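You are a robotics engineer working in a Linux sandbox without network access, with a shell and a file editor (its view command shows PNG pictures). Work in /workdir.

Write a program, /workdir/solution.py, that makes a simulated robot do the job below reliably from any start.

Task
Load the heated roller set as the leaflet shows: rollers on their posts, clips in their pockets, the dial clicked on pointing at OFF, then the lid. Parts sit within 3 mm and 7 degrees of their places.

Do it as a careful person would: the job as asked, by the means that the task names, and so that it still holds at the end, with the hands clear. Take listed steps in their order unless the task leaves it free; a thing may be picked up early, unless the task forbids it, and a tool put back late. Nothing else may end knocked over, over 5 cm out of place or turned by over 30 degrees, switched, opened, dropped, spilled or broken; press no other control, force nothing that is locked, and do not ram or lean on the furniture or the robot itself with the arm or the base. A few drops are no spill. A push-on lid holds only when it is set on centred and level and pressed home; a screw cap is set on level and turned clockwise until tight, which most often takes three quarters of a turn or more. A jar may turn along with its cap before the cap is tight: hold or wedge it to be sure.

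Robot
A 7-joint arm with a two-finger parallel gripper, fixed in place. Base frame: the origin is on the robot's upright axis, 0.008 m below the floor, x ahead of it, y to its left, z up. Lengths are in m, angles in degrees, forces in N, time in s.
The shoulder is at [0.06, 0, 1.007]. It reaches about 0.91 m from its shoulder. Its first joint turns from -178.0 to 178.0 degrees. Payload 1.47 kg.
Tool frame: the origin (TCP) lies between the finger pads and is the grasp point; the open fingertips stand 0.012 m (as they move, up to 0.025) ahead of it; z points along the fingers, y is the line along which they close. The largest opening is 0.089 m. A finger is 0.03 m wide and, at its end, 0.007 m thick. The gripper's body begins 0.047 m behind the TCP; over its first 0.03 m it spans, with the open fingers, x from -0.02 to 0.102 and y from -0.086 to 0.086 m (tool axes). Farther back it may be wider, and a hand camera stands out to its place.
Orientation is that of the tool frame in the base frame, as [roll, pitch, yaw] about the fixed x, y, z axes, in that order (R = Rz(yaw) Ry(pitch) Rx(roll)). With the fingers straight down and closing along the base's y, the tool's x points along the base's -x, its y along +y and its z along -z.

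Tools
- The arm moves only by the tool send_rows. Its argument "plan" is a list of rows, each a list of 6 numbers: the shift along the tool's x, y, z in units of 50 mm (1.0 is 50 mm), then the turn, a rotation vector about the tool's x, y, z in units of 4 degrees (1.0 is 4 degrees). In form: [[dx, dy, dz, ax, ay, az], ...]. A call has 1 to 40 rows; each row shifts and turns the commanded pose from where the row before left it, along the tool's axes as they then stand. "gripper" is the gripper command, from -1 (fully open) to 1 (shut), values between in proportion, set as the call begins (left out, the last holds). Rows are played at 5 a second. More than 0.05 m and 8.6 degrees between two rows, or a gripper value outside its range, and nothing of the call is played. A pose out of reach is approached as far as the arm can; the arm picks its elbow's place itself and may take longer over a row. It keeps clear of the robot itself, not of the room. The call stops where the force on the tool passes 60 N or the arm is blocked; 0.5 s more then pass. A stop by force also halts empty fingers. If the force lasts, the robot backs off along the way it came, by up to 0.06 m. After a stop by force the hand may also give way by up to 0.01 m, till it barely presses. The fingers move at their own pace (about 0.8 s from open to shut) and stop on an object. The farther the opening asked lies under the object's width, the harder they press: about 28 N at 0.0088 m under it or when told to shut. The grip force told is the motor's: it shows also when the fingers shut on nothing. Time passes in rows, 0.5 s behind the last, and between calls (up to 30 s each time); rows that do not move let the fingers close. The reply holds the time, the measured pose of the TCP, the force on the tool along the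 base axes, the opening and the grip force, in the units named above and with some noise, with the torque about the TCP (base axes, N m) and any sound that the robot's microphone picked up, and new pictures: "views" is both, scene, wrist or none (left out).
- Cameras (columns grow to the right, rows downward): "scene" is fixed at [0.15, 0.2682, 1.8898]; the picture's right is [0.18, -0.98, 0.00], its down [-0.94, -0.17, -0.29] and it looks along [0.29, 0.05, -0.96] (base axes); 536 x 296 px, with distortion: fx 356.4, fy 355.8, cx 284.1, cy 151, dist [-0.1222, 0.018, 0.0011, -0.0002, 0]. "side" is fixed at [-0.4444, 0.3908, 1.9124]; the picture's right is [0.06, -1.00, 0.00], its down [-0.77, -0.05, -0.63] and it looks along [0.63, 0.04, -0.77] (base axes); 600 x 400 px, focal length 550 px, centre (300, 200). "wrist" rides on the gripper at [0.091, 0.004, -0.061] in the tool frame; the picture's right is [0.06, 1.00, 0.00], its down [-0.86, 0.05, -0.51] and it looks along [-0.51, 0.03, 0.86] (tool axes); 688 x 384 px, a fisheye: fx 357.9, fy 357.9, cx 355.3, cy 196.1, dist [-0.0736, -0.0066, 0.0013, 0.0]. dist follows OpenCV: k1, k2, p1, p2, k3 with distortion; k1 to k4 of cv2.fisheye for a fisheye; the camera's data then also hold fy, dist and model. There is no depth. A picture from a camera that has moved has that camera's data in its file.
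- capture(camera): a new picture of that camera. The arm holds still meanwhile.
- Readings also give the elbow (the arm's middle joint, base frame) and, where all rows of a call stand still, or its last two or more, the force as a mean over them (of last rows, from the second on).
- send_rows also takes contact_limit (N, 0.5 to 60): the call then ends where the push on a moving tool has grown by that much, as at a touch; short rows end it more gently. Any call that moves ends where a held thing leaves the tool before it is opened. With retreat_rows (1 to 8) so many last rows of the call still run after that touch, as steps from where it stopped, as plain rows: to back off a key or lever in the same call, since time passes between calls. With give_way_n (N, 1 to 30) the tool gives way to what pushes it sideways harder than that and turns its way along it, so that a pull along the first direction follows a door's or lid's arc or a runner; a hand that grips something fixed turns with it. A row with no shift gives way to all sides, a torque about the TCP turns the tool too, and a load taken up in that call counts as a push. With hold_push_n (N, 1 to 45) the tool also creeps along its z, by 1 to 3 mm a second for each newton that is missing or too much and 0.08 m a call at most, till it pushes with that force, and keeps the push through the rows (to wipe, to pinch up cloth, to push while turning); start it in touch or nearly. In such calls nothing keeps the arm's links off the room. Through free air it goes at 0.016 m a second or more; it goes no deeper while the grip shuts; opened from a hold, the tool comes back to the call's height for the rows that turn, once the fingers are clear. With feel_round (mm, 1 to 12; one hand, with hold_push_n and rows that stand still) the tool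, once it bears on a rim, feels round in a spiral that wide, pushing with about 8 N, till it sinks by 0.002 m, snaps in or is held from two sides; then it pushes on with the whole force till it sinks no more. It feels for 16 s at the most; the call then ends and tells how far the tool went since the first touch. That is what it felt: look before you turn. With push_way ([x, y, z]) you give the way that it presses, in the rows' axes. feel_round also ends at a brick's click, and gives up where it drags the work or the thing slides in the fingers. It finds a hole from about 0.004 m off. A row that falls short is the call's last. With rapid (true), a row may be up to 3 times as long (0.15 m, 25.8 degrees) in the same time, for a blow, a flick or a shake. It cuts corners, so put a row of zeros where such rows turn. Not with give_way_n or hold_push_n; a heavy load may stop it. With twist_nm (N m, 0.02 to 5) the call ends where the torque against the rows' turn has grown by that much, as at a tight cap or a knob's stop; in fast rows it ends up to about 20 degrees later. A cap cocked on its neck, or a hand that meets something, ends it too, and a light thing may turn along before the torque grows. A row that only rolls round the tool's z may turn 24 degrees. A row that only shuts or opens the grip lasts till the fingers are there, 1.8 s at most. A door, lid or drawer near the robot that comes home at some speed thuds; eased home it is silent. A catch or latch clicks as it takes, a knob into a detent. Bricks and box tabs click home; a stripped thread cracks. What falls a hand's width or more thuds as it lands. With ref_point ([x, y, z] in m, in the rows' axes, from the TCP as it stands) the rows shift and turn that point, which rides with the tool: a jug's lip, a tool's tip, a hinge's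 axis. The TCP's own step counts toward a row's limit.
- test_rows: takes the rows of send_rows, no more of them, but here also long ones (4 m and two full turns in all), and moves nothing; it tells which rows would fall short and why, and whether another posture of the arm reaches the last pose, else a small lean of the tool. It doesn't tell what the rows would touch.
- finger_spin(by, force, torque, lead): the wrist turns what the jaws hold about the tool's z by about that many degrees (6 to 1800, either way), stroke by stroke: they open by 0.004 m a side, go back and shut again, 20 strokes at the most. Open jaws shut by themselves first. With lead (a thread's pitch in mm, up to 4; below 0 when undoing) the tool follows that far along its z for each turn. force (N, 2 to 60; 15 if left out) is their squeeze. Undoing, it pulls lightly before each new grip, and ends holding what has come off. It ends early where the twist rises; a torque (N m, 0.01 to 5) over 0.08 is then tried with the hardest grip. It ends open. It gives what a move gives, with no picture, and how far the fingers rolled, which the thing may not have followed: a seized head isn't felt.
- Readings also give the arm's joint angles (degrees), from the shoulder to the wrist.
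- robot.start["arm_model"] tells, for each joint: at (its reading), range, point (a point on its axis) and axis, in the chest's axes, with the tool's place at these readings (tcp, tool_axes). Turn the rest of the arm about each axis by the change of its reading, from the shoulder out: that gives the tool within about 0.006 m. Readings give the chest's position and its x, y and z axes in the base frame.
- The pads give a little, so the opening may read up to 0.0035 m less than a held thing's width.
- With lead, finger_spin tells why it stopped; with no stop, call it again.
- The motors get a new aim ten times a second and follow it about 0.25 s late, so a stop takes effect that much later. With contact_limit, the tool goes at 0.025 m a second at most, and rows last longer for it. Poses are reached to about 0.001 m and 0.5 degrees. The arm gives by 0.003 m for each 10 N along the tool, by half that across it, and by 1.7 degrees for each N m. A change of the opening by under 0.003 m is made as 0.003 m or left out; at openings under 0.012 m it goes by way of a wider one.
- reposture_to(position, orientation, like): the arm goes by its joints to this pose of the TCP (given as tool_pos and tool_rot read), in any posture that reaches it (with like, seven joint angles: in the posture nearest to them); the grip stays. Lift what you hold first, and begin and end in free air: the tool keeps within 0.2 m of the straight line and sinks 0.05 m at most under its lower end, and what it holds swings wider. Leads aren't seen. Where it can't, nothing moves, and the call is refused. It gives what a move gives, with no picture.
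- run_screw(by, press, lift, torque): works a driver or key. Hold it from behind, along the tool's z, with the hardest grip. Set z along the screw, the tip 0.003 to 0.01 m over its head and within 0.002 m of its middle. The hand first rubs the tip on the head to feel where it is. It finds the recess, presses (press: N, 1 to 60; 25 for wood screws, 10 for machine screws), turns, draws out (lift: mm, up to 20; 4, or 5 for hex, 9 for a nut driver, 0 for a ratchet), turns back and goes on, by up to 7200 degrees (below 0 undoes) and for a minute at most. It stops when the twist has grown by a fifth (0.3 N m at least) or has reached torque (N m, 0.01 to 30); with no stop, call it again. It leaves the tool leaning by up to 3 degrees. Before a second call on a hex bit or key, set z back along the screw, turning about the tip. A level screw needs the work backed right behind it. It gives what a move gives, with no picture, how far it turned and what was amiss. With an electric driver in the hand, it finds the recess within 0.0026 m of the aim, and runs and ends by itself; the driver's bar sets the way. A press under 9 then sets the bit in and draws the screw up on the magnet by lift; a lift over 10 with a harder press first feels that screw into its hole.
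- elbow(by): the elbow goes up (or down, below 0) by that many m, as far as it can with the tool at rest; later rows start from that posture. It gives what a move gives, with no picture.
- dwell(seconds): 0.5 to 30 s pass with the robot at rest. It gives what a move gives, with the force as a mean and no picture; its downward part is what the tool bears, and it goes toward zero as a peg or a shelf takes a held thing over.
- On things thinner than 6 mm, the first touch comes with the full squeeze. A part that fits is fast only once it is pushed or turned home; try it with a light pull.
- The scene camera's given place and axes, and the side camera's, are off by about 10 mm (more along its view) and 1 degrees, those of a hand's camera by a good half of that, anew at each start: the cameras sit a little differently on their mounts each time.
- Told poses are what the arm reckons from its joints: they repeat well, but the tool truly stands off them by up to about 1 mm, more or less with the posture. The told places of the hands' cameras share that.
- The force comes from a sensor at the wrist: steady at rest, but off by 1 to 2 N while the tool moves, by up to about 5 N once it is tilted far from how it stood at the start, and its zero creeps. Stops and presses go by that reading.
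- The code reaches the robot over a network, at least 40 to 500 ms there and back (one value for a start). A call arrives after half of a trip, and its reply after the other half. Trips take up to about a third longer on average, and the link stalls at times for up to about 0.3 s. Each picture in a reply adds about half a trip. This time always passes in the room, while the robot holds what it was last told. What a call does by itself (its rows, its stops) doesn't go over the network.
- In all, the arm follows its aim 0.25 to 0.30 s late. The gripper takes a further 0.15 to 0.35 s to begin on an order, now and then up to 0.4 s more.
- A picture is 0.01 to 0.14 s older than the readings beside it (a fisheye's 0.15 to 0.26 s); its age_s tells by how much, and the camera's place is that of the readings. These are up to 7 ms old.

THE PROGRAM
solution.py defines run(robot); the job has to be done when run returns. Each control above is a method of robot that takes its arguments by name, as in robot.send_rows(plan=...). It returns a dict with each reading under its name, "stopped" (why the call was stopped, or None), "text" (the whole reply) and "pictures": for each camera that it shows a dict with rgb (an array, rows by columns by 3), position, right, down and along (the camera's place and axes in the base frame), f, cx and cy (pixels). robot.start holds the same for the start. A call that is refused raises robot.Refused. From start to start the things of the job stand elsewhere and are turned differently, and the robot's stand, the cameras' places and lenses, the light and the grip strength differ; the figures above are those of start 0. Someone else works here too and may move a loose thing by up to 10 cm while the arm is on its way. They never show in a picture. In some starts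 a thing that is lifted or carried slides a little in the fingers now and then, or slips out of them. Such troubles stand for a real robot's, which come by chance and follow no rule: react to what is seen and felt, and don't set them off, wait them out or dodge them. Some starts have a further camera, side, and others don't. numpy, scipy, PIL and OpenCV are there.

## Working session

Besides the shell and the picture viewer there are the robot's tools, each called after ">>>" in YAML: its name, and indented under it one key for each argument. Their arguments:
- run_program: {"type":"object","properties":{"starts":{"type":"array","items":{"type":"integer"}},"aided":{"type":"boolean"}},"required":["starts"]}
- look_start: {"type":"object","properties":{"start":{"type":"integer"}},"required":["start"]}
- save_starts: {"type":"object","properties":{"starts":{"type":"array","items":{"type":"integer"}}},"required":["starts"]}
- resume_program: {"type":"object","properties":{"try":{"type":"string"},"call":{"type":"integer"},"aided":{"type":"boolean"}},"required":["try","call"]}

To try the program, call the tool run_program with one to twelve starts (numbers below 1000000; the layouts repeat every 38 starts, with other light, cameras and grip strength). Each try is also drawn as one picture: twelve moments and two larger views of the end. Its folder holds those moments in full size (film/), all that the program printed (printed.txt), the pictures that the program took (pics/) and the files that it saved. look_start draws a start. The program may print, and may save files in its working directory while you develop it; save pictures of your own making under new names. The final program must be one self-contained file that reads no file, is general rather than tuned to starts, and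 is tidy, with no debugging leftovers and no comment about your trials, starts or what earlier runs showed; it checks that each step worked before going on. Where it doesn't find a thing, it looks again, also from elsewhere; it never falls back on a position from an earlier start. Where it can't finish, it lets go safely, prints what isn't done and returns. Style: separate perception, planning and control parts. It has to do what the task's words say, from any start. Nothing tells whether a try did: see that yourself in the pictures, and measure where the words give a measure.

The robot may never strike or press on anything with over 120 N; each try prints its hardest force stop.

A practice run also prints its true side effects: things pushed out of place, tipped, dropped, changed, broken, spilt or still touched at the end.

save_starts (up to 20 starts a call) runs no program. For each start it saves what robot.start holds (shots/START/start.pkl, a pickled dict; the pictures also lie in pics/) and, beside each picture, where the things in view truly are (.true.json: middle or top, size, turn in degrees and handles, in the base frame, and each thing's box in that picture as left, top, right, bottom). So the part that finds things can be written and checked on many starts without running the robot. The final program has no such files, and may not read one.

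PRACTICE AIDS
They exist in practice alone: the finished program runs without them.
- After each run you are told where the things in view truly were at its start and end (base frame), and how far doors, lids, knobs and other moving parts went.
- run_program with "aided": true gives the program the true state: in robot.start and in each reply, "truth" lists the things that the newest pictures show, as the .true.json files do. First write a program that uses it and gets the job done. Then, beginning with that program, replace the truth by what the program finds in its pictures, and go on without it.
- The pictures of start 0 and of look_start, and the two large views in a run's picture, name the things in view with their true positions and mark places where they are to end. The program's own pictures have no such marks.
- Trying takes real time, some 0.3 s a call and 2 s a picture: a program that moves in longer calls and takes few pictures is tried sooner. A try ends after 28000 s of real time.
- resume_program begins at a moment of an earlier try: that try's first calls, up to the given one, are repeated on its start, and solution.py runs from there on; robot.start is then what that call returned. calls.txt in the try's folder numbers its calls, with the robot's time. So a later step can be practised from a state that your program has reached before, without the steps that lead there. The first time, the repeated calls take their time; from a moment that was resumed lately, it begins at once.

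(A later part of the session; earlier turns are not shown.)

```bash
cd /workdir && cat src/25_world.py
```

```text
@dataclass(eq=False)
class Part:
    kind: Kind
    pose: np.ndarray
    seen_from: float = 1.0
    seat: int = None

    @property
    def middle(self):
        return apply(self.pose, self.kind.middle)

    @property
    def upright(self):
        return self.pose[2, 2] > 0.97

    @property
    def bodies(self):
        return [apply(self.pose, corners) for corners in self.kind.hull]

    def distance(self, point):
        return self.kind.bulk.at(self.pose).distance(point[None])[0]


def is_sure(kind, fit):
    return fit.support > {"clip": 0.5, "dial": 0.55, "lid": 0.55}.get(kind.name, 0.65)


def best_fit(fits):
    return max(fits, key=lambda fit: fit.support)


def long_way(places):
    """The heading along which some places spread most."""
    return heading(np.linalg.eigh(np.cov(places[:, :2].T))[1][:, 1])


def inside_by(outline, point):
    return cv2.pointPolygonTest(outline[:, :2].astype(np.float32), tuple(map(float, point[:2])), True)


def fit_pointer(view, kind, place, blockers):
    """Turns the dial's pose about its axis to where the red pointer shows."""
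    yaws, along = np.arange(0, 360, 5), np.linspace(0.3, 0.85, 8) * kind.girth
    spokes = np.array([np.outer(along, toward(yaw)) for yaw in yaws]) + kind.height * Z
    redness = pick(view.redness, view.project(apply(place, spokes))).mean(axis=1)
    place = place @ pose(turn(Z, yaws[gaussian_filter1d(redness, 1, mode="wrap").argmax()]))
    fit = fit_shape([view], kind.shape, place, Freedom.of(place, x=1, y=1, yaw=10), blockers)
    fit.support *= 0.5 + 0.5 * ramp(redness.max() - np.median(redness), 0.03, 0.08)
    return fit


class Sighting:
    """Finds the parts that stand on the table in one picture."""

    def __init__(self, view, kit, table, worktop, known):
        """`known`: the corners of convex bodies that are in the picture and are no loose parts."""
        self.view, self.kit, self.table, self.worktop = view, kit, table, worktop
        self.blockers = Solids.around(known)
        self.hidden = view.silhouette(known + view.finger_pieces, grow=3)
        self.hidden |= ~view.frames(np.stack(np.meshgrid(*map(np.arange, view.size)), axis=-1))
        self.unexplained = view.silhouette([worktop], grow=-2) & ~self.hidden

    def explain(self, part):
        self.unexplained &= ~self.view.silhouette(part.bodies, grow=3)
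        if part.kind.name != "lid":
            self.blockers = Solids.joined([self.blockers, part.kind.bulk.at(part.pose)])

    def share_shown(self, kind, place):
        """How much of a part is in sight; of the big lid, half is as good as all."""
        points = apply(place, kind.skin[::len(kind.skin) // 40 + 1])
        return self.view.shows(points, self.blockers).mean() * (2 if kind.name == "lid" else 1)

    def filling(self, kind, place):
        """Which share of what is in sight of a part has its colour."""
        view, points = self.view, apply(place, kind.core)
        pixels = view.project(points[view.shows(points, self.blockers)])
        match = np.maximum(*(pick(view.maps[name], pixels) for name in (PAINTS[kind.paint][0], "red")))
        return match.sum() / max(len(match), 3)

    def fit(self, kind, guess, spread=8.0, swivel=18.0):
        """Fits a resting part near a guess. The support tells how sure the finding is."""
        view, round_on_end = self.view, kind.is_round and abs(guess[2, 2]) > 0.9
        freedom = Freedom.of(pose(position=apply(guess, kind.middle)), x=spread, y=spread,
                             yaw=0 if round_on_end else swivel)
        fit = fit_shape([view], kind.shape, guess, freedom, self.blockers)
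        if fit.support < 0.3 or self.share_shown(kind, fit.pose) < 0.5:
            return Fit(guess)
        if kind.name == "dial" and guess[2, 2] > 0.9:
            fit = fit_pointer(view, kind, fit.pose, self.blockers)
        fit.support *= ramp(self.filling(kind, fit.pose), 0.2, 0.65)
        fit.support *= ramp(inside_by(self.worktop, apply(fit.pose, kind.middle)), -0.004, 0)
        return fit

    def fit_patch(self, kind, pixels):
        """The best fit of an upright part to a patch of pixels."""
        places, fits = self.view.on_level(pixels, self.table + kind.height / 2), []
        for yaw in long_way(places) + np.arange(0, 1 if kind.is_round else 180, 30):
            fits.append(self.fit(kind, kind.resting(turn(Z, yaw), places.mean(axis=0), self.table), 12.0))
            covered = self.view.silhouette(kind.hull, fits[-1].pose, 1)
            fits[-1].support *= 0.7 + 0.3 * covered[pixels[:, 1], pixels[:, 0]].mean()
        return best_fit(fits)

    def spot(self, pixels):
        return self.view.on_level(pixels.mean(axis=0), self.table + 0.02)

    def leftovers(self, name, least=250, most=9000):
        """Unexplained patches of a colour whose area on the table (in square mm) is in range."""
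        for pixels in patches(opened((self.view.maps[name] > 0.5) & self.unexplained, 5), 40):
            area = len(pixels) / (self.view.pixels_per_metre(self.spot(pixels)) * MM) ** 2
            if length(self.spot(pixels) - self.view.eye) < 0.7 and least < area < most:
                yield pixels

    def lids(self):
        kind = self.kit.kinds["lid"]
        for pixels in self.leftovers("dark", 800):
            places = self.view.on_level(pixels, self.table + (HANDLE_TOP - 9) * self.kit.mm)
            guess = kind.resting(turn(Z, long_way(places)), places.mean(axis=0), self.table)
            yield kind, self.fit(kind, guess, 8.0, 8.0)

    def dotted_rollers(self):
        view = self.view
        dots = [p.mean(axis=0) for p in patches((view.maps["red"] > 0.45) & ~self.hidden, 3)]
        tops = [view.on_level(dot, self.table + ROLLER_HEIGHT * self.kit.mm) for dot in dots]
        for top in sorted(tops, key=lambda top: length(top - view.eye)):
            around = view.project(top + disc(0.008, 0, sides=8))
            for kind in (self.kit.kinds[name] for name in ROLLER_RADII):
                if (pick(view.maps[kind.paint], around).mean() > 0.5
                        and self.blockers.distance(top[None] - 0.01 * Z)[0] > 0.004):
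                    yield kind, self.fit(kind, kind.resting(np.eye(3), top, self.table), 5.0)

    def patch_parts(self, name, kinds):
        for pixels in self.leftovers(name):
            yield max(((kind, self.fit_patch(kind, pixels)) for kind in kinds),
                      key=lambda pair: pair[1].support)

    def new_parts(self, wanted):
        """Upright parts of the wanted kinds that nothing explains yet."""
        kinds = [self.kit.kinds[name] for name in ORDER if name in wanted]
        pale = [kind for kind in kinds if kind.name in ("clip", "dial")]
        sources = [self.dotted_rollers()] + [self.lids()] * ("lid" in wanted)
        sources += [self.patch_parts(k.paint, [k]) for k in kinds if k.name in ROLLER_RADII]
        sources += [self.patch_parts("neutral", pale) for _ in range(2 * bool(pale))]
        for kind, fit in itertools.chain(*sources):
            part = Part(kind, fit.pose, length(fit.pose[:3, 3] - self.view.eye))
            if is_sure(kind, fit) and self.blockers.distance(part.middle[None])[0] > 0.006:
                trace("new", kind.name, part.middle, fit.support)
                self.explain(part)
                yield part


class Inspection:
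    """Finds a part that lies any way up, from close views of one place from several sides."""

    CELL = 0.004

    def __init__(self, views, middle, half, table, known):
        """`known`: the corners of all other bodies, the heater's case first."""
        self.views, self.table, self.known = views, table, Solids.around(known)
        self.over_case = [view.silhouette(known[:1], grow=2) for view in views]
        steps, heights = np.arange(-half, half, self.CELL), np.arange(0.002, 0.17, self.CELL)
        self.cells = (np.stack(np.meshgrid(steps, steps, heights, indexing="ij"), axis=-1)
                      + (*middle[:2], table))

    def votes(self, kind):
        """For each cell, how far the views show the kind's colour there (1) or not (below 0)."""
        name, matches = PAINTS[kind.paint][0], []
        for view, over_case in zip(self.views, self.over_case):
            colour = np.where(over_case & (name == "neutral"), view.maps["pale"], view.maps[name])
            colour = cv2.morphologyEx(colour, cv2.MORPH_CLOSE, round_kernel(15))
            pixels = view.project(self.cells)
            matches.append(pick(colour, pixels) * view.frames(pixels))
        matches = np.array(matches).reshape(len(self.views), -1)
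        likely = ((matches > 0.5).sum(axis=0) > 1).reshape(self.cells.shape[:3])
        index = np.flatnonzero(binary_dilation(likely, iterations=3))
        votes = np.full(likely.size, -1.0)
        for some in np.array_split(index, len(index) // 3000 + 1) if len(index) else []:
            points = self.cells.reshape(-1, 3)[some]
            shown = np.array([view.shows(points, self.known) for view in self.views])
            vote = (shown * (2.5 * matches[:, some] - 1.5)).sum(axis=0) / (shown.sum(axis=0) + 1)
            votes[some] = np.where(self.known.distance(points) > 0, np.maximum(vote, -1), -1)
        return votes.reshape(likely.shape)

    def guesses(self, kind, count=12):
        """The poses, each turned another way, that best fill the cells of the kind's colour."""
        votes = self.votes(kind)
        spots = self.cells.reshape(-1, 3)[np.argsort(-gaussian_filter(votes, 1.5), axis=None)[:250]]
        step, found = 15 if kind.is_round else 30, []
        for tilt in range(0, 181, step):
            on_end = tilt in (0, 180)
            for side, half in itertools.product(range(0, 1 if kind.is_round or on_end else 180, step),
                                                (0,) if on_end else (0, 180)):
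                yaws = half + np.arange(0, 1 if kind.is_round and on_end else 180, 15)
                rotations = np.array([turn(Z, yaw) @ turn(toward(side), tilt) for yaw in yaws])
                points = spots[:, None, None] + (kind.core - kind.middle) @ rotations.transpose(0, 2, 1)
                cells = np.moveaxis((points - self.cells[0, 0, 0]) / self.CELL, -1, 0)
                scores = map_coordinates(votes, cells, order=0, mode="grid-constant", cval=-1).mean(axis=2)
                i, j = np.unravel_index(scores.argmax(), scores.shape)
                found.append((scores.max() + 0.1 * (tilt % 90 == side % 90 == 0),
                              pose(rotations[j], spots[i] - rotations[j] @ kind.middle)))
        found.sort(key=lambda pair: -pair[0])
        return [place for score, place in found[:count] if score > 0]

    def top_shows(self, kind, place):
        """Above 0 if the views put a round part's red mark at the end where the pose has it."""
        total = 0.0
        for view, end in itertools.product(self.views, (1, -1)):
            face = np.vstack([disc(size, kind.height * (end > 0), sides=16) for size in (0.002, 0.006)])
            face = apply(place, face)
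            facing = end * unit(view.eye - face[0]) @ place[:3, 2]
            if facing > 0.2 and view.shows(face, self.known).mean() > 0.8:
                total += end * facing * (pick(view.maps["red"], view.project(face)).max() - 0.2)
        return total

    def settled(self, kind, fit):
        """The fit laid flat on the table, if it is nearly so."""
        rotation, middle = fit.pose[:3, :3], apply(fit.pose, kind.middle)
        up = max((rotation @ up for up in kind.rests_toward(rotation[2])), key=lambda up: up[2])
        place = kind.resting(swing(up, Z) @ rotation, middle, self.table)
        if angle_between(up, Z) > 10 or length(apply(place, kind.middle) - middle) > 0.005:
            return fit
        freedom = Freedom.of(pose(position=middle), x=3, y=3, yaw=6)
        flat = fit_shape(self.views, kind.shape, place, freedom, self.known, 0.15)
        flat.support += 0.08
        return best_fit([fit, flat])

    def find(self, kind):
        fits = [Fit(np.eye(4))]
        for guess in self.guesses(kind):
            freedom = Freedom.of(guess @ pose(position=kind.middle), x=5, y=5, z=5, roll=15, pitch=15,
                                 yaw=0 if kind.is_round else 15)
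            fits.append(self.settled(kind, fit_shape(self.views, kind.shape, guess, freedom, self.known, 0.15)))
        fit = best_fit(fits)
        if kind.is_round and fit.support and self.top_shows(kind, fit.pose) < 0:
            fit.pose = kind.flipped(fit.pose)
        return fit


class World:
    """What the pictures so far tell about the table and the things on it."""

    def __init__(self):
        self.mount_error, self.table_hue = np.eye(4), None
        self.kit, self.table = Kit(0.975), ARM_FOOT
        self.heater = self.leaflet = self.leaflet_skin = self.worktop = None
        self.parts, self.hints = [], []

    @property
    def seated(self):
        return [part for part in self.parts if part.seat is not None]

    @property
    def loaded(self):
        return [(part.kind.name, part.seat) for part in self.seated]

    @property
    def deck(self):
        return apply(self.heater, DECK * self.kit.mm * Z)

    def loose(self, name=None):
        return [p for p in self.parts if p.seat is None and name in (None, p.kind.name)]

    def free_seats(self, name):
        return [n for n in range(len(self.kit.kinds[name].seats)) if (name, n) not in self.loaded]

    def missing(self):
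        return [name for name in ORDER if len(self.loose(name)) < len(self.free_seats(name))]

    def forget(self, *parts):
        self.parts = [part for part in self.parts if part not in parts]

    def view(self, picture, tool, gap):
        return View(picture, tool, gap, self.mount_error, self.table_hue)

    def fixed_bodies(self):
        bodies = [apply(self.heater, c) for c in self.kit.heater().corners] + [self.leaflet]
        return bodies + [body for part in self.seated for body in part.bodies]

    def obstacles(self, but=()):
        """Points on the surfaces of all things that stand on the table."""
        return np.vstack([apply(self.heater, self.kit.heater_skin), self.leaflet_skin]
                         + [apply(p.pose, p.kind.skin) for p in self.parts if p not in but])

    def screens(self, held=None, but=None):
        """The bodies of the parts that may hide something."""
        bodies = [part.bodies[-1] for part in self.parts + [held] if part not in (None, but)]
        return Solids.around(bodies + [self.leaflet])

    def measure(self, fits):
        """Takes the camera's mounting, the table's height and the set's size from heater views."""
        start = pose(turn(Z, heading(fits[0].pose[:3, 0])), fits[0].pose[:3, 3])
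        mount_error, heater, size, miss = calibrate(fits, start)
        if miss > 0.7 or not 0.8 < size < 1.2:
            raise Setback("the views of the heater do not agree")
        self.mount_error, self.heater, self.table = mount_error, heater, heater[2, 3]
        self.kit = Kit(self.kit.scale * size)

    def chart(self, views):
        """Finds the table's outline and the leaflet. Returns whether the leaflet was found."""
        for view in views:
            view.pose = view.told @ self.mount_error
        self.worktop, self.leaflet = map_table(views, self.heater)
        if self.leaflet is not None:
            self.leaflet_skin = skin([self.leaflet], 0.015)
            self.leaflet_skin += 0.008 * unit(self.leaflet_skin - self.leaflet.mean(axis=0))
        return self.leaflet is not None

    def move_heater(self, fitted, anchor):
        """Adopts a fitted heater pose, made level about a point of the heater."""
        rotation = turn(Z, heading(fitted[:3, 0]))
        heater = pose(rotation, (*(apply(fitted, anchor) - rotation @ anchor)[:2], self.table))
        for part in self.seated:
            part.pose = heater @ inverse(self.heater) @ part.pose
        self.heater = heater

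    def follow_heater(self, view, anchor, held=None):
        """Measures the heater anew, most exactly at `anchor`. Returns the fitted pose or None."""
        shape, screens = self.kit.heater(self.loaded), self.screens(held)

        def refined(guess):
            for ranges in (dict(x=7, y=7, yaw=3), dict(x=1.5, y=1.5, z=2, roll=0.3, pitch=0.3, yaw=0.7)):
                freedom = Freedom.of(guess @ pose(position=anchor), **ranges)
                result = fit_shape([view], shape, guess, freedom, screens)
                guess = result.pose
            return result

        fit = refined(self.heater)
        if fit.support < 0.65:
            found = find_heater(view, self.kit, self.table, self.loaded, screens,
                                held.bodies[-1:] if held else (), self.heater)
            fit = best_fit([fit, refined(found.pose)])
        trace("heater", view, fit, self.heater)
        if fit.support < 0.5:
            return None
        self.move_heater(fit.pose, anchor)
        return fit.pose

    def notice(self, view):
        """Brings the loose parts up to date with a picture and returns those that it shows.
        Places where something has the colour of a missing part are added to the hints."""
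        sighting = Sighting(view, self.kit, self.table, self.worktop, self.fixed_bodies())
        shown, doubtful = [], []
        for part in sorted(self.loose(), key=lambda p: length(p.middle - view.eye)):
            distance = length(part.middle - view.eye)
            if distance < 0.7 and sighting.share_shown(part.kind, part.pose) > 0.6:
                fit = sighting.fit(part.kind, part.pose)
                if part.seen_from == 1.0:
                    trace("pick", view, fit, part.pose)
                if not is_sure(part.kind, fit):
                    doubtful.append(part)
                    continue
                if distance < 1.2 * part.seen_from or length(fit.pose[:3, 3] - part.pose[:3, 3]) > 0.006:
                    part.pose, part.seen_from = fit.pose, distance
                shown.append(part)
            sighting.explain(part)
        self.forget(*(part for part in doubtful if length(part.middle - view.eye) < 0.55
                      and sighting.filling(part.kind, part.pose) < 0.3))
        for new in sighting.new_parts(self.missing() + [part.kind.name for part in doubtful]):
            rivals = [p for p in self.loose()
                      if p.distance(new.middle) < 0.008 or p.kind.name == new.kind.name == "lid"]
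            if all(p in doubtful and (p.kind is new.kind or new.seen_from < p.seen_from) for p in rivals):
                self.forget(*rivals, *(p for p in self.loose() if new.distance(p.middle) < 0))
                self.parts.append(new)
                shown.append(new)
        for colour in {PAINTS[self.kit.kinds[name].paint][0] for name in self.missing()}:
            self.hints += [sighting.spot(pixels) for pixels in sighting.leftovers(colour, 200, 6000)]
        return shown

    def locate(self, views, middle, half):
        """Finds missing parts, however they lie, within `half` of a point."""
        while True:
            known = self.fixed_bodies() + [body for part in self.loose() for body in part.bodies]
            inspection = Inspection(views, middle, half, self.table, known)
            kinds = [self.kit.kinds[name] for name in self.missing() if name != "lid"]
            kind, fit = max(((kind, inspection.find(kind)) for kind in kinds),
                            key=lambda pair: pair[1].support, default=(None, Fit(None)))
            if kind:
                trace("locate", kind.name, apply(fit.pose, kind.middle), fit.pose[2, :3], fit.support)
            if fit.support < 0.62:
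                return
            self.parts.append(Part(kind, fit.pose, 0.2, self.seat_of(kind, fit.pose)))

    def seat_of(self, kind, place):
        """The number of the free seat that a part in this pose sits in, or None."""
        for seat in self.free_seats(kind.name):
            if sits_well(kind, inverse(self.heater @ kind.seats[seat]) @ place):
                return seat
        return None

    def fit_held(self, view, held):
        """Where the held part truly is between the fingers, or None if it does not show."""
        shape, screens = held.kind.shape, self.screens()
        frame, roll = view.tool @ pose(position=0.014 * Z), 4 * (held.kind.name == "clip")
        freedom = Freedom.of(frame, x=3, y=2, z=3, pitch=3, roll=roll)
        fit = fit_shape([view], shape, held.pose, freedom, screens, 0.5)
        trace("held", view, fit, held.pose)
        if fit.support < 0.9:
            wide = Freedom.of(frame, x=8, z=8, pitch=20, roll=3 * roll)
            rough = [fit_shape([view], shape, shifted(held.pose, -drop * Z), wide, screens, 0.5)
                     for drop in (0, 0.007, 0.014)]
            slid = best_fit(fit_shape([view], shape, r.pose, freedom, screens, 0.5) for r in rough)
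            trace("slid", view, slid, held.pose)
            fit = slid if slid.support > fit.support + 0.06 else fit
        return fit.pose if fit.support > 0.78 else None

    def fit_seated(self, view, part, place):
        """Whether a picture shows the part sitting well at its place on the heater."""
        kind = part.kind
        case = Solids(self.kit.heater().solids.planes[:2]).at(self.heater)
        screens = Solids.joined([self.screens(but=part), case])
        freedom = Freedom.of(place, x=7, y=7, yaw=0 if kind.is_round else 8)
        fit = fit_shape([view], kind.shape, place, freedom, screens, 0.3)
        if kind.name == "dial":
            fit = fit_pointer(view, kind, fit.pose, screens)
        trace("seated", view, fit, place)
        return fit.support > 0.7 and sits_well(kind, inverse(place) @ fit.pose)


def sits_well(kind, offset):
    """Whether a part whose pose in the frame of its seat is `offset` counts as seated."""
    spin = min(abs(wrap(heading(offset[:3, 0]) - spin)) for spin in kind.spins)
    shift = apply(offset, kind.middle) - kind.middle
    return (length(shift[:2]) < 0.0025 and abs(shift[2]) < 0.004 and angle_between(offset[:3, 2], Z) < 6
            and (spin < 4 or kind.name in ROLLER_RADII))
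```

```bash
cd /workdir && cat src/30_reach.py src/35_plan.py src/40_control.py
```

```text
# ======================================================================================
# Planning
# ======================================================================================

SHOULDER = np.array([0.06, 0.0, 1.007])
ARM_FOOT = SHOULDER[2] - 0.267
UPPER_ARM, FOREARM = 0.2977, 0.3512
UPPER_BEND, FOREARM_BEND = 10.16, 12.75
WRIST_BACK, WRIST_ASIDE = 0.2468, 0.076
FULL_GAP = 0.089
FINGERS_DOWN = turn(X, 180)


def bearing(point):
    return heading(np.asarray(point)[:2] - SHOULDER[:2])


def radius(point):
    return length(np.asarray(point)[:2] - SHOULDER[:2])


def polar(angle, distance, height):
    return np.append((SHOULDER + toward(angle) * distance)[:2], height)


def hand_axes(yaw, lean=0.0):
    """Fingers down with the camera's side toward `yaw`, then leaned toward that side."""
    return turn(Z, yaw) @ FINGERS_DOWN @ turn(Y, lean)


def posture(tool):
    """Joint angles with the elbow straight up, and the distance from shoulder to wrist."""
    along, flange = tool[:3, 2], tool[:3, 3] - WRIST_BACK * tool[:3, 2] - SHOULDER
    forearm = toward(heading(flange))
    for _ in range(4):
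        aside = unit(forearm - (forearm @ along) * along)
        wrist = flange - WRIST_ASIDE * aside
        span = length(wrist)
        rise = np.degrees(np.arcsin(wrist[2] / span))
        upper, lower = (
            np.degrees(np.arccos(np.clip((span ** 2 + a ** 2 - b ** 2) / (2 * span * a), -1, 1)))
            for a, b in ((UPPER_ARM, FOREARM), (FOREARM, UPPER_ARM)))
        out = toward(heading(wrist))
        across = np.cross(Z, out)
        forearm = turn(across, lower + FOREARM_BEND - rise) @ out
    hinge = np.cross(aside, along)
    joints = (heading(wrist), 90 - rise - upper - UPPER_BEND, 0.0,
              upper + lower + UPPER_BEND + FOREARM_BEND,
              heading([across @ hinge, np.cross(across, hinge) @ forearm]),
              angle_between(forearm, along),
              heading([aside @ tool[:3, 0], -aside @ tool[:3, 1]]))
    return np.array(joints), span


def interpolate(start, end, pace):
    """Poses from start to end that go round the robot and never wind the wrist past its stop."""
    def split(p):
        lean = swing(-Z, p[:3, 2])
        spin = wrap(heading(lean.T @ p[:3, 0]) - bearing(p[:3, 3]))
        return np.array([bearing(p[:3, 3]), radius(p[:3, 3]), p[2, 3], spin,
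                         *rotation_vector(lean)])

    def blend(share):
        c = a + (b - a) * share
        straight = start[:3, 3] + (end[:3, 3] - start[:3, 3]) * share
        return pose(turn(c[4:], 1.0) @ hand_axes(c[0] + c[3]),
                    polar(*c[:3]) if far else straight)

    a, b = split(start), split(end)
    far = length(end[:2, 3] - start[:2, 3]) > 0.1
    if abs(b[3] - a[3]) > 345:
        b[3] = a[3] + wrap(b[3] - a[3])
    trial = [blend(share) for share in np.linspace(0, 1, 9)]
    steps = [inverse(p) @ q for p, q in zip(trial, trial[1:])]
    rows = 8 * max(max(length(s[:3, 3]) / pace, length(rotation_vector(s[:3, :3])) / 7.5)
                   for s in steps)
    return [blend(share) for share in np.linspace(0, 1, int(rows) + 2)[1:]]


SPAN_LIMIT = 0.638
CRUISE = 0.128  # above the table, clear of everything but the leaflet
LEANS = (0, 10, -10, 20, -20, 30, -30, 40, -40, 50, 60)


@functools.cache
def hand_body(gap_mm):
    pieces = hand_pieces(gap_mm * MM)
    return Solids.around(pieces), np.vstack(pieces)


def strain(tool):
    """How awkward a pose is for the arm: 0 is easy, inf cannot be taken."""
    joints, span = posture(tool)
    if not 0.17 < span < SPAN_LIMIT or abs(joints[6]) > 150 or abs(joints[4]) > 100 or joints[5] < 10:
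        return np.inf
    return (abs(joints[6]) / 200 + 1.5 * ramp(abs(joints[6]), 115, 150) + 2 * ramp(span, 0.62, 0.64)
            + ramp(-joints[5], -25, -10))


def within_reach(tool):
    """The pose, drawn toward the robot as far as the arm's length demands."""
    for _ in range(3):
        excess = posture(tool)[1] - SPAN_LIMIT - 0.003
        if excess <= 0:
            break
        tool = shifted(tool, -toward(bearing(tool[:3, 3])) * excess * 1.05)
    return tool


@dataclass
class Hold:
    """A part in the fingers; `inside` is its pose in the tool frame."""
    kind: Kind
    grip: Grip
    inside: np.ndarray

    def part(self, tool):
        return Part(self.kind, tool @ self.inside)

    def tool(self, place):
        return place @ inverse(self.inside)

    def opening(self, play):
        return min(FULL_GAP, self.grip.width + play)


@dataclass
class Goal:
    """Where a held part is to go: a seat (with the pose in the heater's frame) or the table."""
    place: np.ndarray
    seat: int = None
    cost: float = 0.0


class Planner:
    """Chooses grasps, places and ways that the arm can take and that keep clear of all else."""

    PICK_PLAY, PLACE_PLAY = 0.016, 0.007

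    def __init__(self, world, but=None):
        self.world, self.points = world, world.obstacles(but)

    def clearance(self, tool, gap, hold=None):
        """The least distance from the hand, and from what it holds, to other things."""
        body, corners = hand_body(round(gap / MM))
        if hold:
            body = Solids.joined([body, hold.kind.bulk.at(hold.inside)])
            corners = np.vstack([corners, apply(hold.inside, hold.kind.corners)])
        corners = apply(tool, corners)
        low, high = corners.min(axis=0) - 0.02, corners.max(axis=0) + 0.02
        near = self.points[((self.points > low) & (self.points < high)).all(axis=1)]
        return body.at(tool).distance(near).min(initial=0.02) if len(near) else 0.02

    def lowest(self, tool, gap, hold=None):
        corners = hand_body(round(gap / MM))[1]
        if hold:
            corners = np.vstack([corners, apply(hold.inside, hold.kind.corners)])
        return apply(tool, corners)[:, 2].min()

    def tightness(self, tool, gap, least, wanted):
        room = self.clearance(tool, gap)
        return np.inf if room < least else 4 * ramp(-room, -wanted, -least) ** 2

    def grasps(self, part):
        """Ways to pinch a part as it lies, with the closing line level and the hand leaned."""
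        kind, up = part.kind, part.pose[:3, 2]
        for grip in kind.grips:
            if grip.axis is None and abs(up[2]) > 0.97:
                yaws = bearing(part.middle) + np.arange(0, 360, 15)
            else:
                across = np.cross(Z, up) if grip.axis is None else part.pose[:3, :3] @ grip.axis
                yaws = heading(across) + np.array([90, -90]) if abs(across[2]) < 0.2 else []
            height = grip.height if up[2] > -0.5 else kind.height - grip.height
            floor = part.pose[2, 3] + grip.floor if part.upright else self.world.table
            spots = [(0, grip.depth), (0, 0.7 * grip.depth), (0.005, 0.004), (0.009, 0.003),
                     (0.011, 0.002)]
            for yaw, lean in itertools.product(yaws, LEANS):
                for aside, depth in spots:
                    spot = np.array([-np.sign(lean) * aside, 0, finger_reach(grip.width) - depth])
                    axes = hand_axes(yaw, lean)
                    tool = pose(axes, apply(part.pose, height * Z) - axes @ spot)
                    if self.lowest(tool, grip.width) > floor + 0.002:
                        yield Hold(kind, grip, inverse(tool) @ part.pose), abs(lean) / 15 + 150 * aside
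                        break

    def standoff(self, part, hold):
        """The pose over a part from which the fingers go straight down around it."""
        tool, top = hold.tool(part.pose), apply(part.pose, part.kind.corners)[:, 2].max()
        tips = apply(tool, np.vstack(hand_pieces(hold.opening(self.PICK_PLAY))[:2]))[:, 2].min()
        return shifted(tool, Z * (top + 0.018 - tips))

    def picks(self, part):
        """The grasps that the arm can take, with their costs, best first."""
        options = []
        for hold, cost in self.grasps(part):
            tool = hold.tool(part.pose)
            cost += max(strain(tool), strain(shifted(tool, 0.06 * Z)))
            if cost < np.inf:
                cost += self.tightness(tool, hold.opening(self.PICK_PLAY), 0.0015, 0.012)
            if cost < np.inf:
                options.append((cost, hold))
        return sorted(options, key=lambda option: option[0])

    def place_cost(self, hold, place, budget=np.inf):
        tool = hold.tool(place)
        cost = angle_between(tool[:3, 2], -Z) / 30
        if self.lowest(tool, hold.grip.width) < self.world.table + 0.001 or cost > 2.1:
            return np.inf
        cost += max(strain(tool), strain(shifted(tool, (hold.kind.mouth + 0.02) * Z)))
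        if cost >= budget:
            return np.inf
        return cost + self.tightness(tool, hold.opening(self.PLACE_PLAY), 0.0, 0.006)

    def seat_for(self, hold):
        """The best free seat for a part held this way, or None."""
        best, kind = Goal(None, cost=np.inf), hold.kind
        for seat in self.world.free_seats(kind.name) if hold.grip.exact else []:
            for spin in kind.spins:
                place = kind.seats[seat] @ pose(turn(Z, spin))
                cost = self.place_cost(hold, self.world.heater @ place, best.cost)
                if cost < best.cost:
                    best = Goal(place, seat, cost)
        return best if best.cost < np.inf else None

    def free_spots(self, kind, near):
        """Roomy places on the table within easy reach."""
        spots = []
        for angle, distance in itertools.product(np.arange(-70, 71, 3), np.arange(0.4, 0.69, 0.02)):
            spot = polar(bearing(self.world.heater[:3, 3]) + angle, distance, self.world.table)
            edge = inside_by(self.world.worktop, spot)
            if edge > 0.05:
                room = min(length(self.points[::3, :2] - spot[:2]).min(), edge - 0.02) - kind.girth
                spots.append((length(spot - near) + 2 * max(0, distance - 0.6) - 12 * min(room, 0.07), spot))
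        return [spot for _, spot in sorted(spots, key=lambda pair: pair[0])[:40:5]]

    def stopover_for(self, hold, place, spots):
        """The best way to set a held part down on the table, upright or a step nearer to it."""
        best, kind, up = Goal(None, cost=np.inf), hold.kind, place[:3, 2]
        if up[2] > -0.5:
            rests = [swing(up, Z) @ place[:3, :3]]
        else:
            rests = [turn(hold.tool(place)[:3, 1], a) @ place[:3, :3] for a in (90, -90)]
        for (rank, spot), rest, spin in itertools.product(enumerate(spots), rests, range(0, 360, 20)):
            goal = kind.resting(turn(Z, spin) @ rest, spot, self.world.table)
            if rank / 2 >= best.cost:
                break
            cost = rank / 2 + self.place_cost(hold, goal, best.cost - rank / 2)
            if (cost < best.cost and kind.bulk.at(goal).distance(self.points).min() > 0.012
                    and min(inside_by(self.world.worktop, c) for c in apply(goal, kind.corners)) > 0):
                best = Goal(goal, None, cost)
        return best if best.cost < np.inf else None

    def transfer(self, part, direct):
        """The cheapest (cost, hold, goal) that takes a part to a seat, or else to a stopover."""
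        best = np.inf, None, None
        spots = [] if direct else self.free_spots(part.kind, part.middle)
        goals = {}
        for cost, hold in self.picks(part):
            if cost >= best[0]:
                break
            alike = hold.inside[:3, 2:] if part.kind.name in ROLLER_RADII else hold.inside
            key = (alike.round(4) + 0.0).tobytes()
            if key not in goals:
                goals[key] = self.seat_for(hold) if direct else self.stopover_for(hold, part.pose, spots)
            if goals[key] and cost + goals[key].cost < best[0]:
                best = cost + goals[key].cost, hold, goals[key]
        return best

    def route(self, start, end, gap, hold=None):
        """Poses, one for each row, that rise from start, cross over all things and sink to end."""
        def raised(tool, height, inward):
            rise = max(0.0, self.world.table + height - self.lowest(tool, gap, hold))
            back = np.clip(radius(tool[:3, 3]) - 0.33, 0, inward)
            return shifted(tool, rise * Z - back * toward(bearing(tool[:3, 3])))

        best = -np.inf, None
        for height, inward in ((CRUISE, 0), (CRUISE + 0.07, 0), (CRUISE, 0.1), (0.22, 0.12), (0.33, 0.1)):
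            stops = [raised(start, height, 0), raised(start, height, inward),
                     raised(end, height, inward), raised(end, height, 0)]
            across = [within_reach(p) for a, b in zip(stops, stops[1:]) if not np.allclose(a, b)
                      for p in interpolate(a, b, 0.03 if hold else 0.04)]
            room = min([self.clearance(p, gap, hold) for p in across], default=0.02)
            if room > best[0]:
                up, down = interpolate(start, stops[0], 0.02), interpolate(stops[-1], end, 0.02)
                up, down = [within_reach(p) for p in up], [within_reach(p) for p in down]
                best = room, up + up[-1:] + across + across[-1:] + down
            if room > 0.012:
                break
        if best[0] < 0.002:
            raise Setback("no free way was found")
        return best[1]


# ======================================================================================
# Control
# ======================================================================================


class Setback(Exception):
    """A step did not work out; the job looks again and retries."""


class Arm:
    """Moves the tool along poses and keeps the newest readings."""

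    def __init__(self, robot):
        self.robot = robot
        self.reading = robot.start
        self.aim = self.pose

    @property
    def pose(self):
        rotation = Rotation.from_euler("xyz", self.reading["tool_rot"], degrees=True)
        return pose(rotation.as_matrix(), self.reading["tool_pos"])

    @property
    def force(self):
        return np.array(self.reading.get("mean force", self.reading["wrist_force"]), float)

    @property
    def gap(self):
        return self.reading["finger_gap"]

    def send(self, poses, **options):
        """Plays one row for each pose. Returns why it stopped early, or None."""
        for first in range(0, len(poses), 40):
            rows = []
            for target in poses[first:first + 40]:
                step = inverse(self.aim) @ target
                rows.append([*(step[:3, 3] / 0.05), *(rotation_vector(step[:3, :3]) / 4)])
                self.aim = target
            try:
                self.reading = self.robot.send_rows(plan=np.round(rows, 6).tolist(), **options)
            except self.robot.Refused as refusal:
                self.aim = self.pose
                raise Setback(f"a move was refused: {refusal}") from refusal
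            miss = inverse(self.aim) @ self.pose
            trace("miss", (self.pose[:3, 3] - self.aim[:3, 3]) / MM, rotation_vector(miss[:3, :3]))
            short = length(miss[:3, 3]) > 0.02 or length(rotation_vector(miss[:3, :3])) > 4
            if self.reading["stopped"] or short or "hold_push_n" in options:
                self.aim = self.pose
                return self.reading["stopped"] or ("it fell short" if short else None)
        return None

    def glide(self, target, pace, settle=0, **options):
        """Goes straight to a near pose with at most `pace` metres a row, then rests."""
        return self.send(interpolate(self.aim, target, pace) + [target] * settle, **options)

    def set_gap(self, gap, rows=3):
        return self.send([self.aim] * rows, gripper=gripper_command(gap))

    def feel_round(self, width, push):
        down = self.aim[:3, :3].T @ -Z
        return self.send([self.aim] * 2, feel_round=width, hold_push_n=push, push_way=down.tolist())

    def reposture(self, target):
        """Goes to a pose in free air by the joints, so that the elbow ends straight up."""
        angles = Rotation.from_matrix(target[:3, :3]).as_euler("xyz", degrees=True)
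        try:
            self.reading = self.robot.reposture_to(
                position=target[:3, 3].tolist(), orientation=angles.tolist(),
                like=posture(target)[0].tolist())
        except self.robot.Refused:
            return False
        self.aim = self.pose
        return True


def gripper_command(gap):
    return float(np.clip(1 - 2 * gap / FULL_GAP, -1, 1))
```

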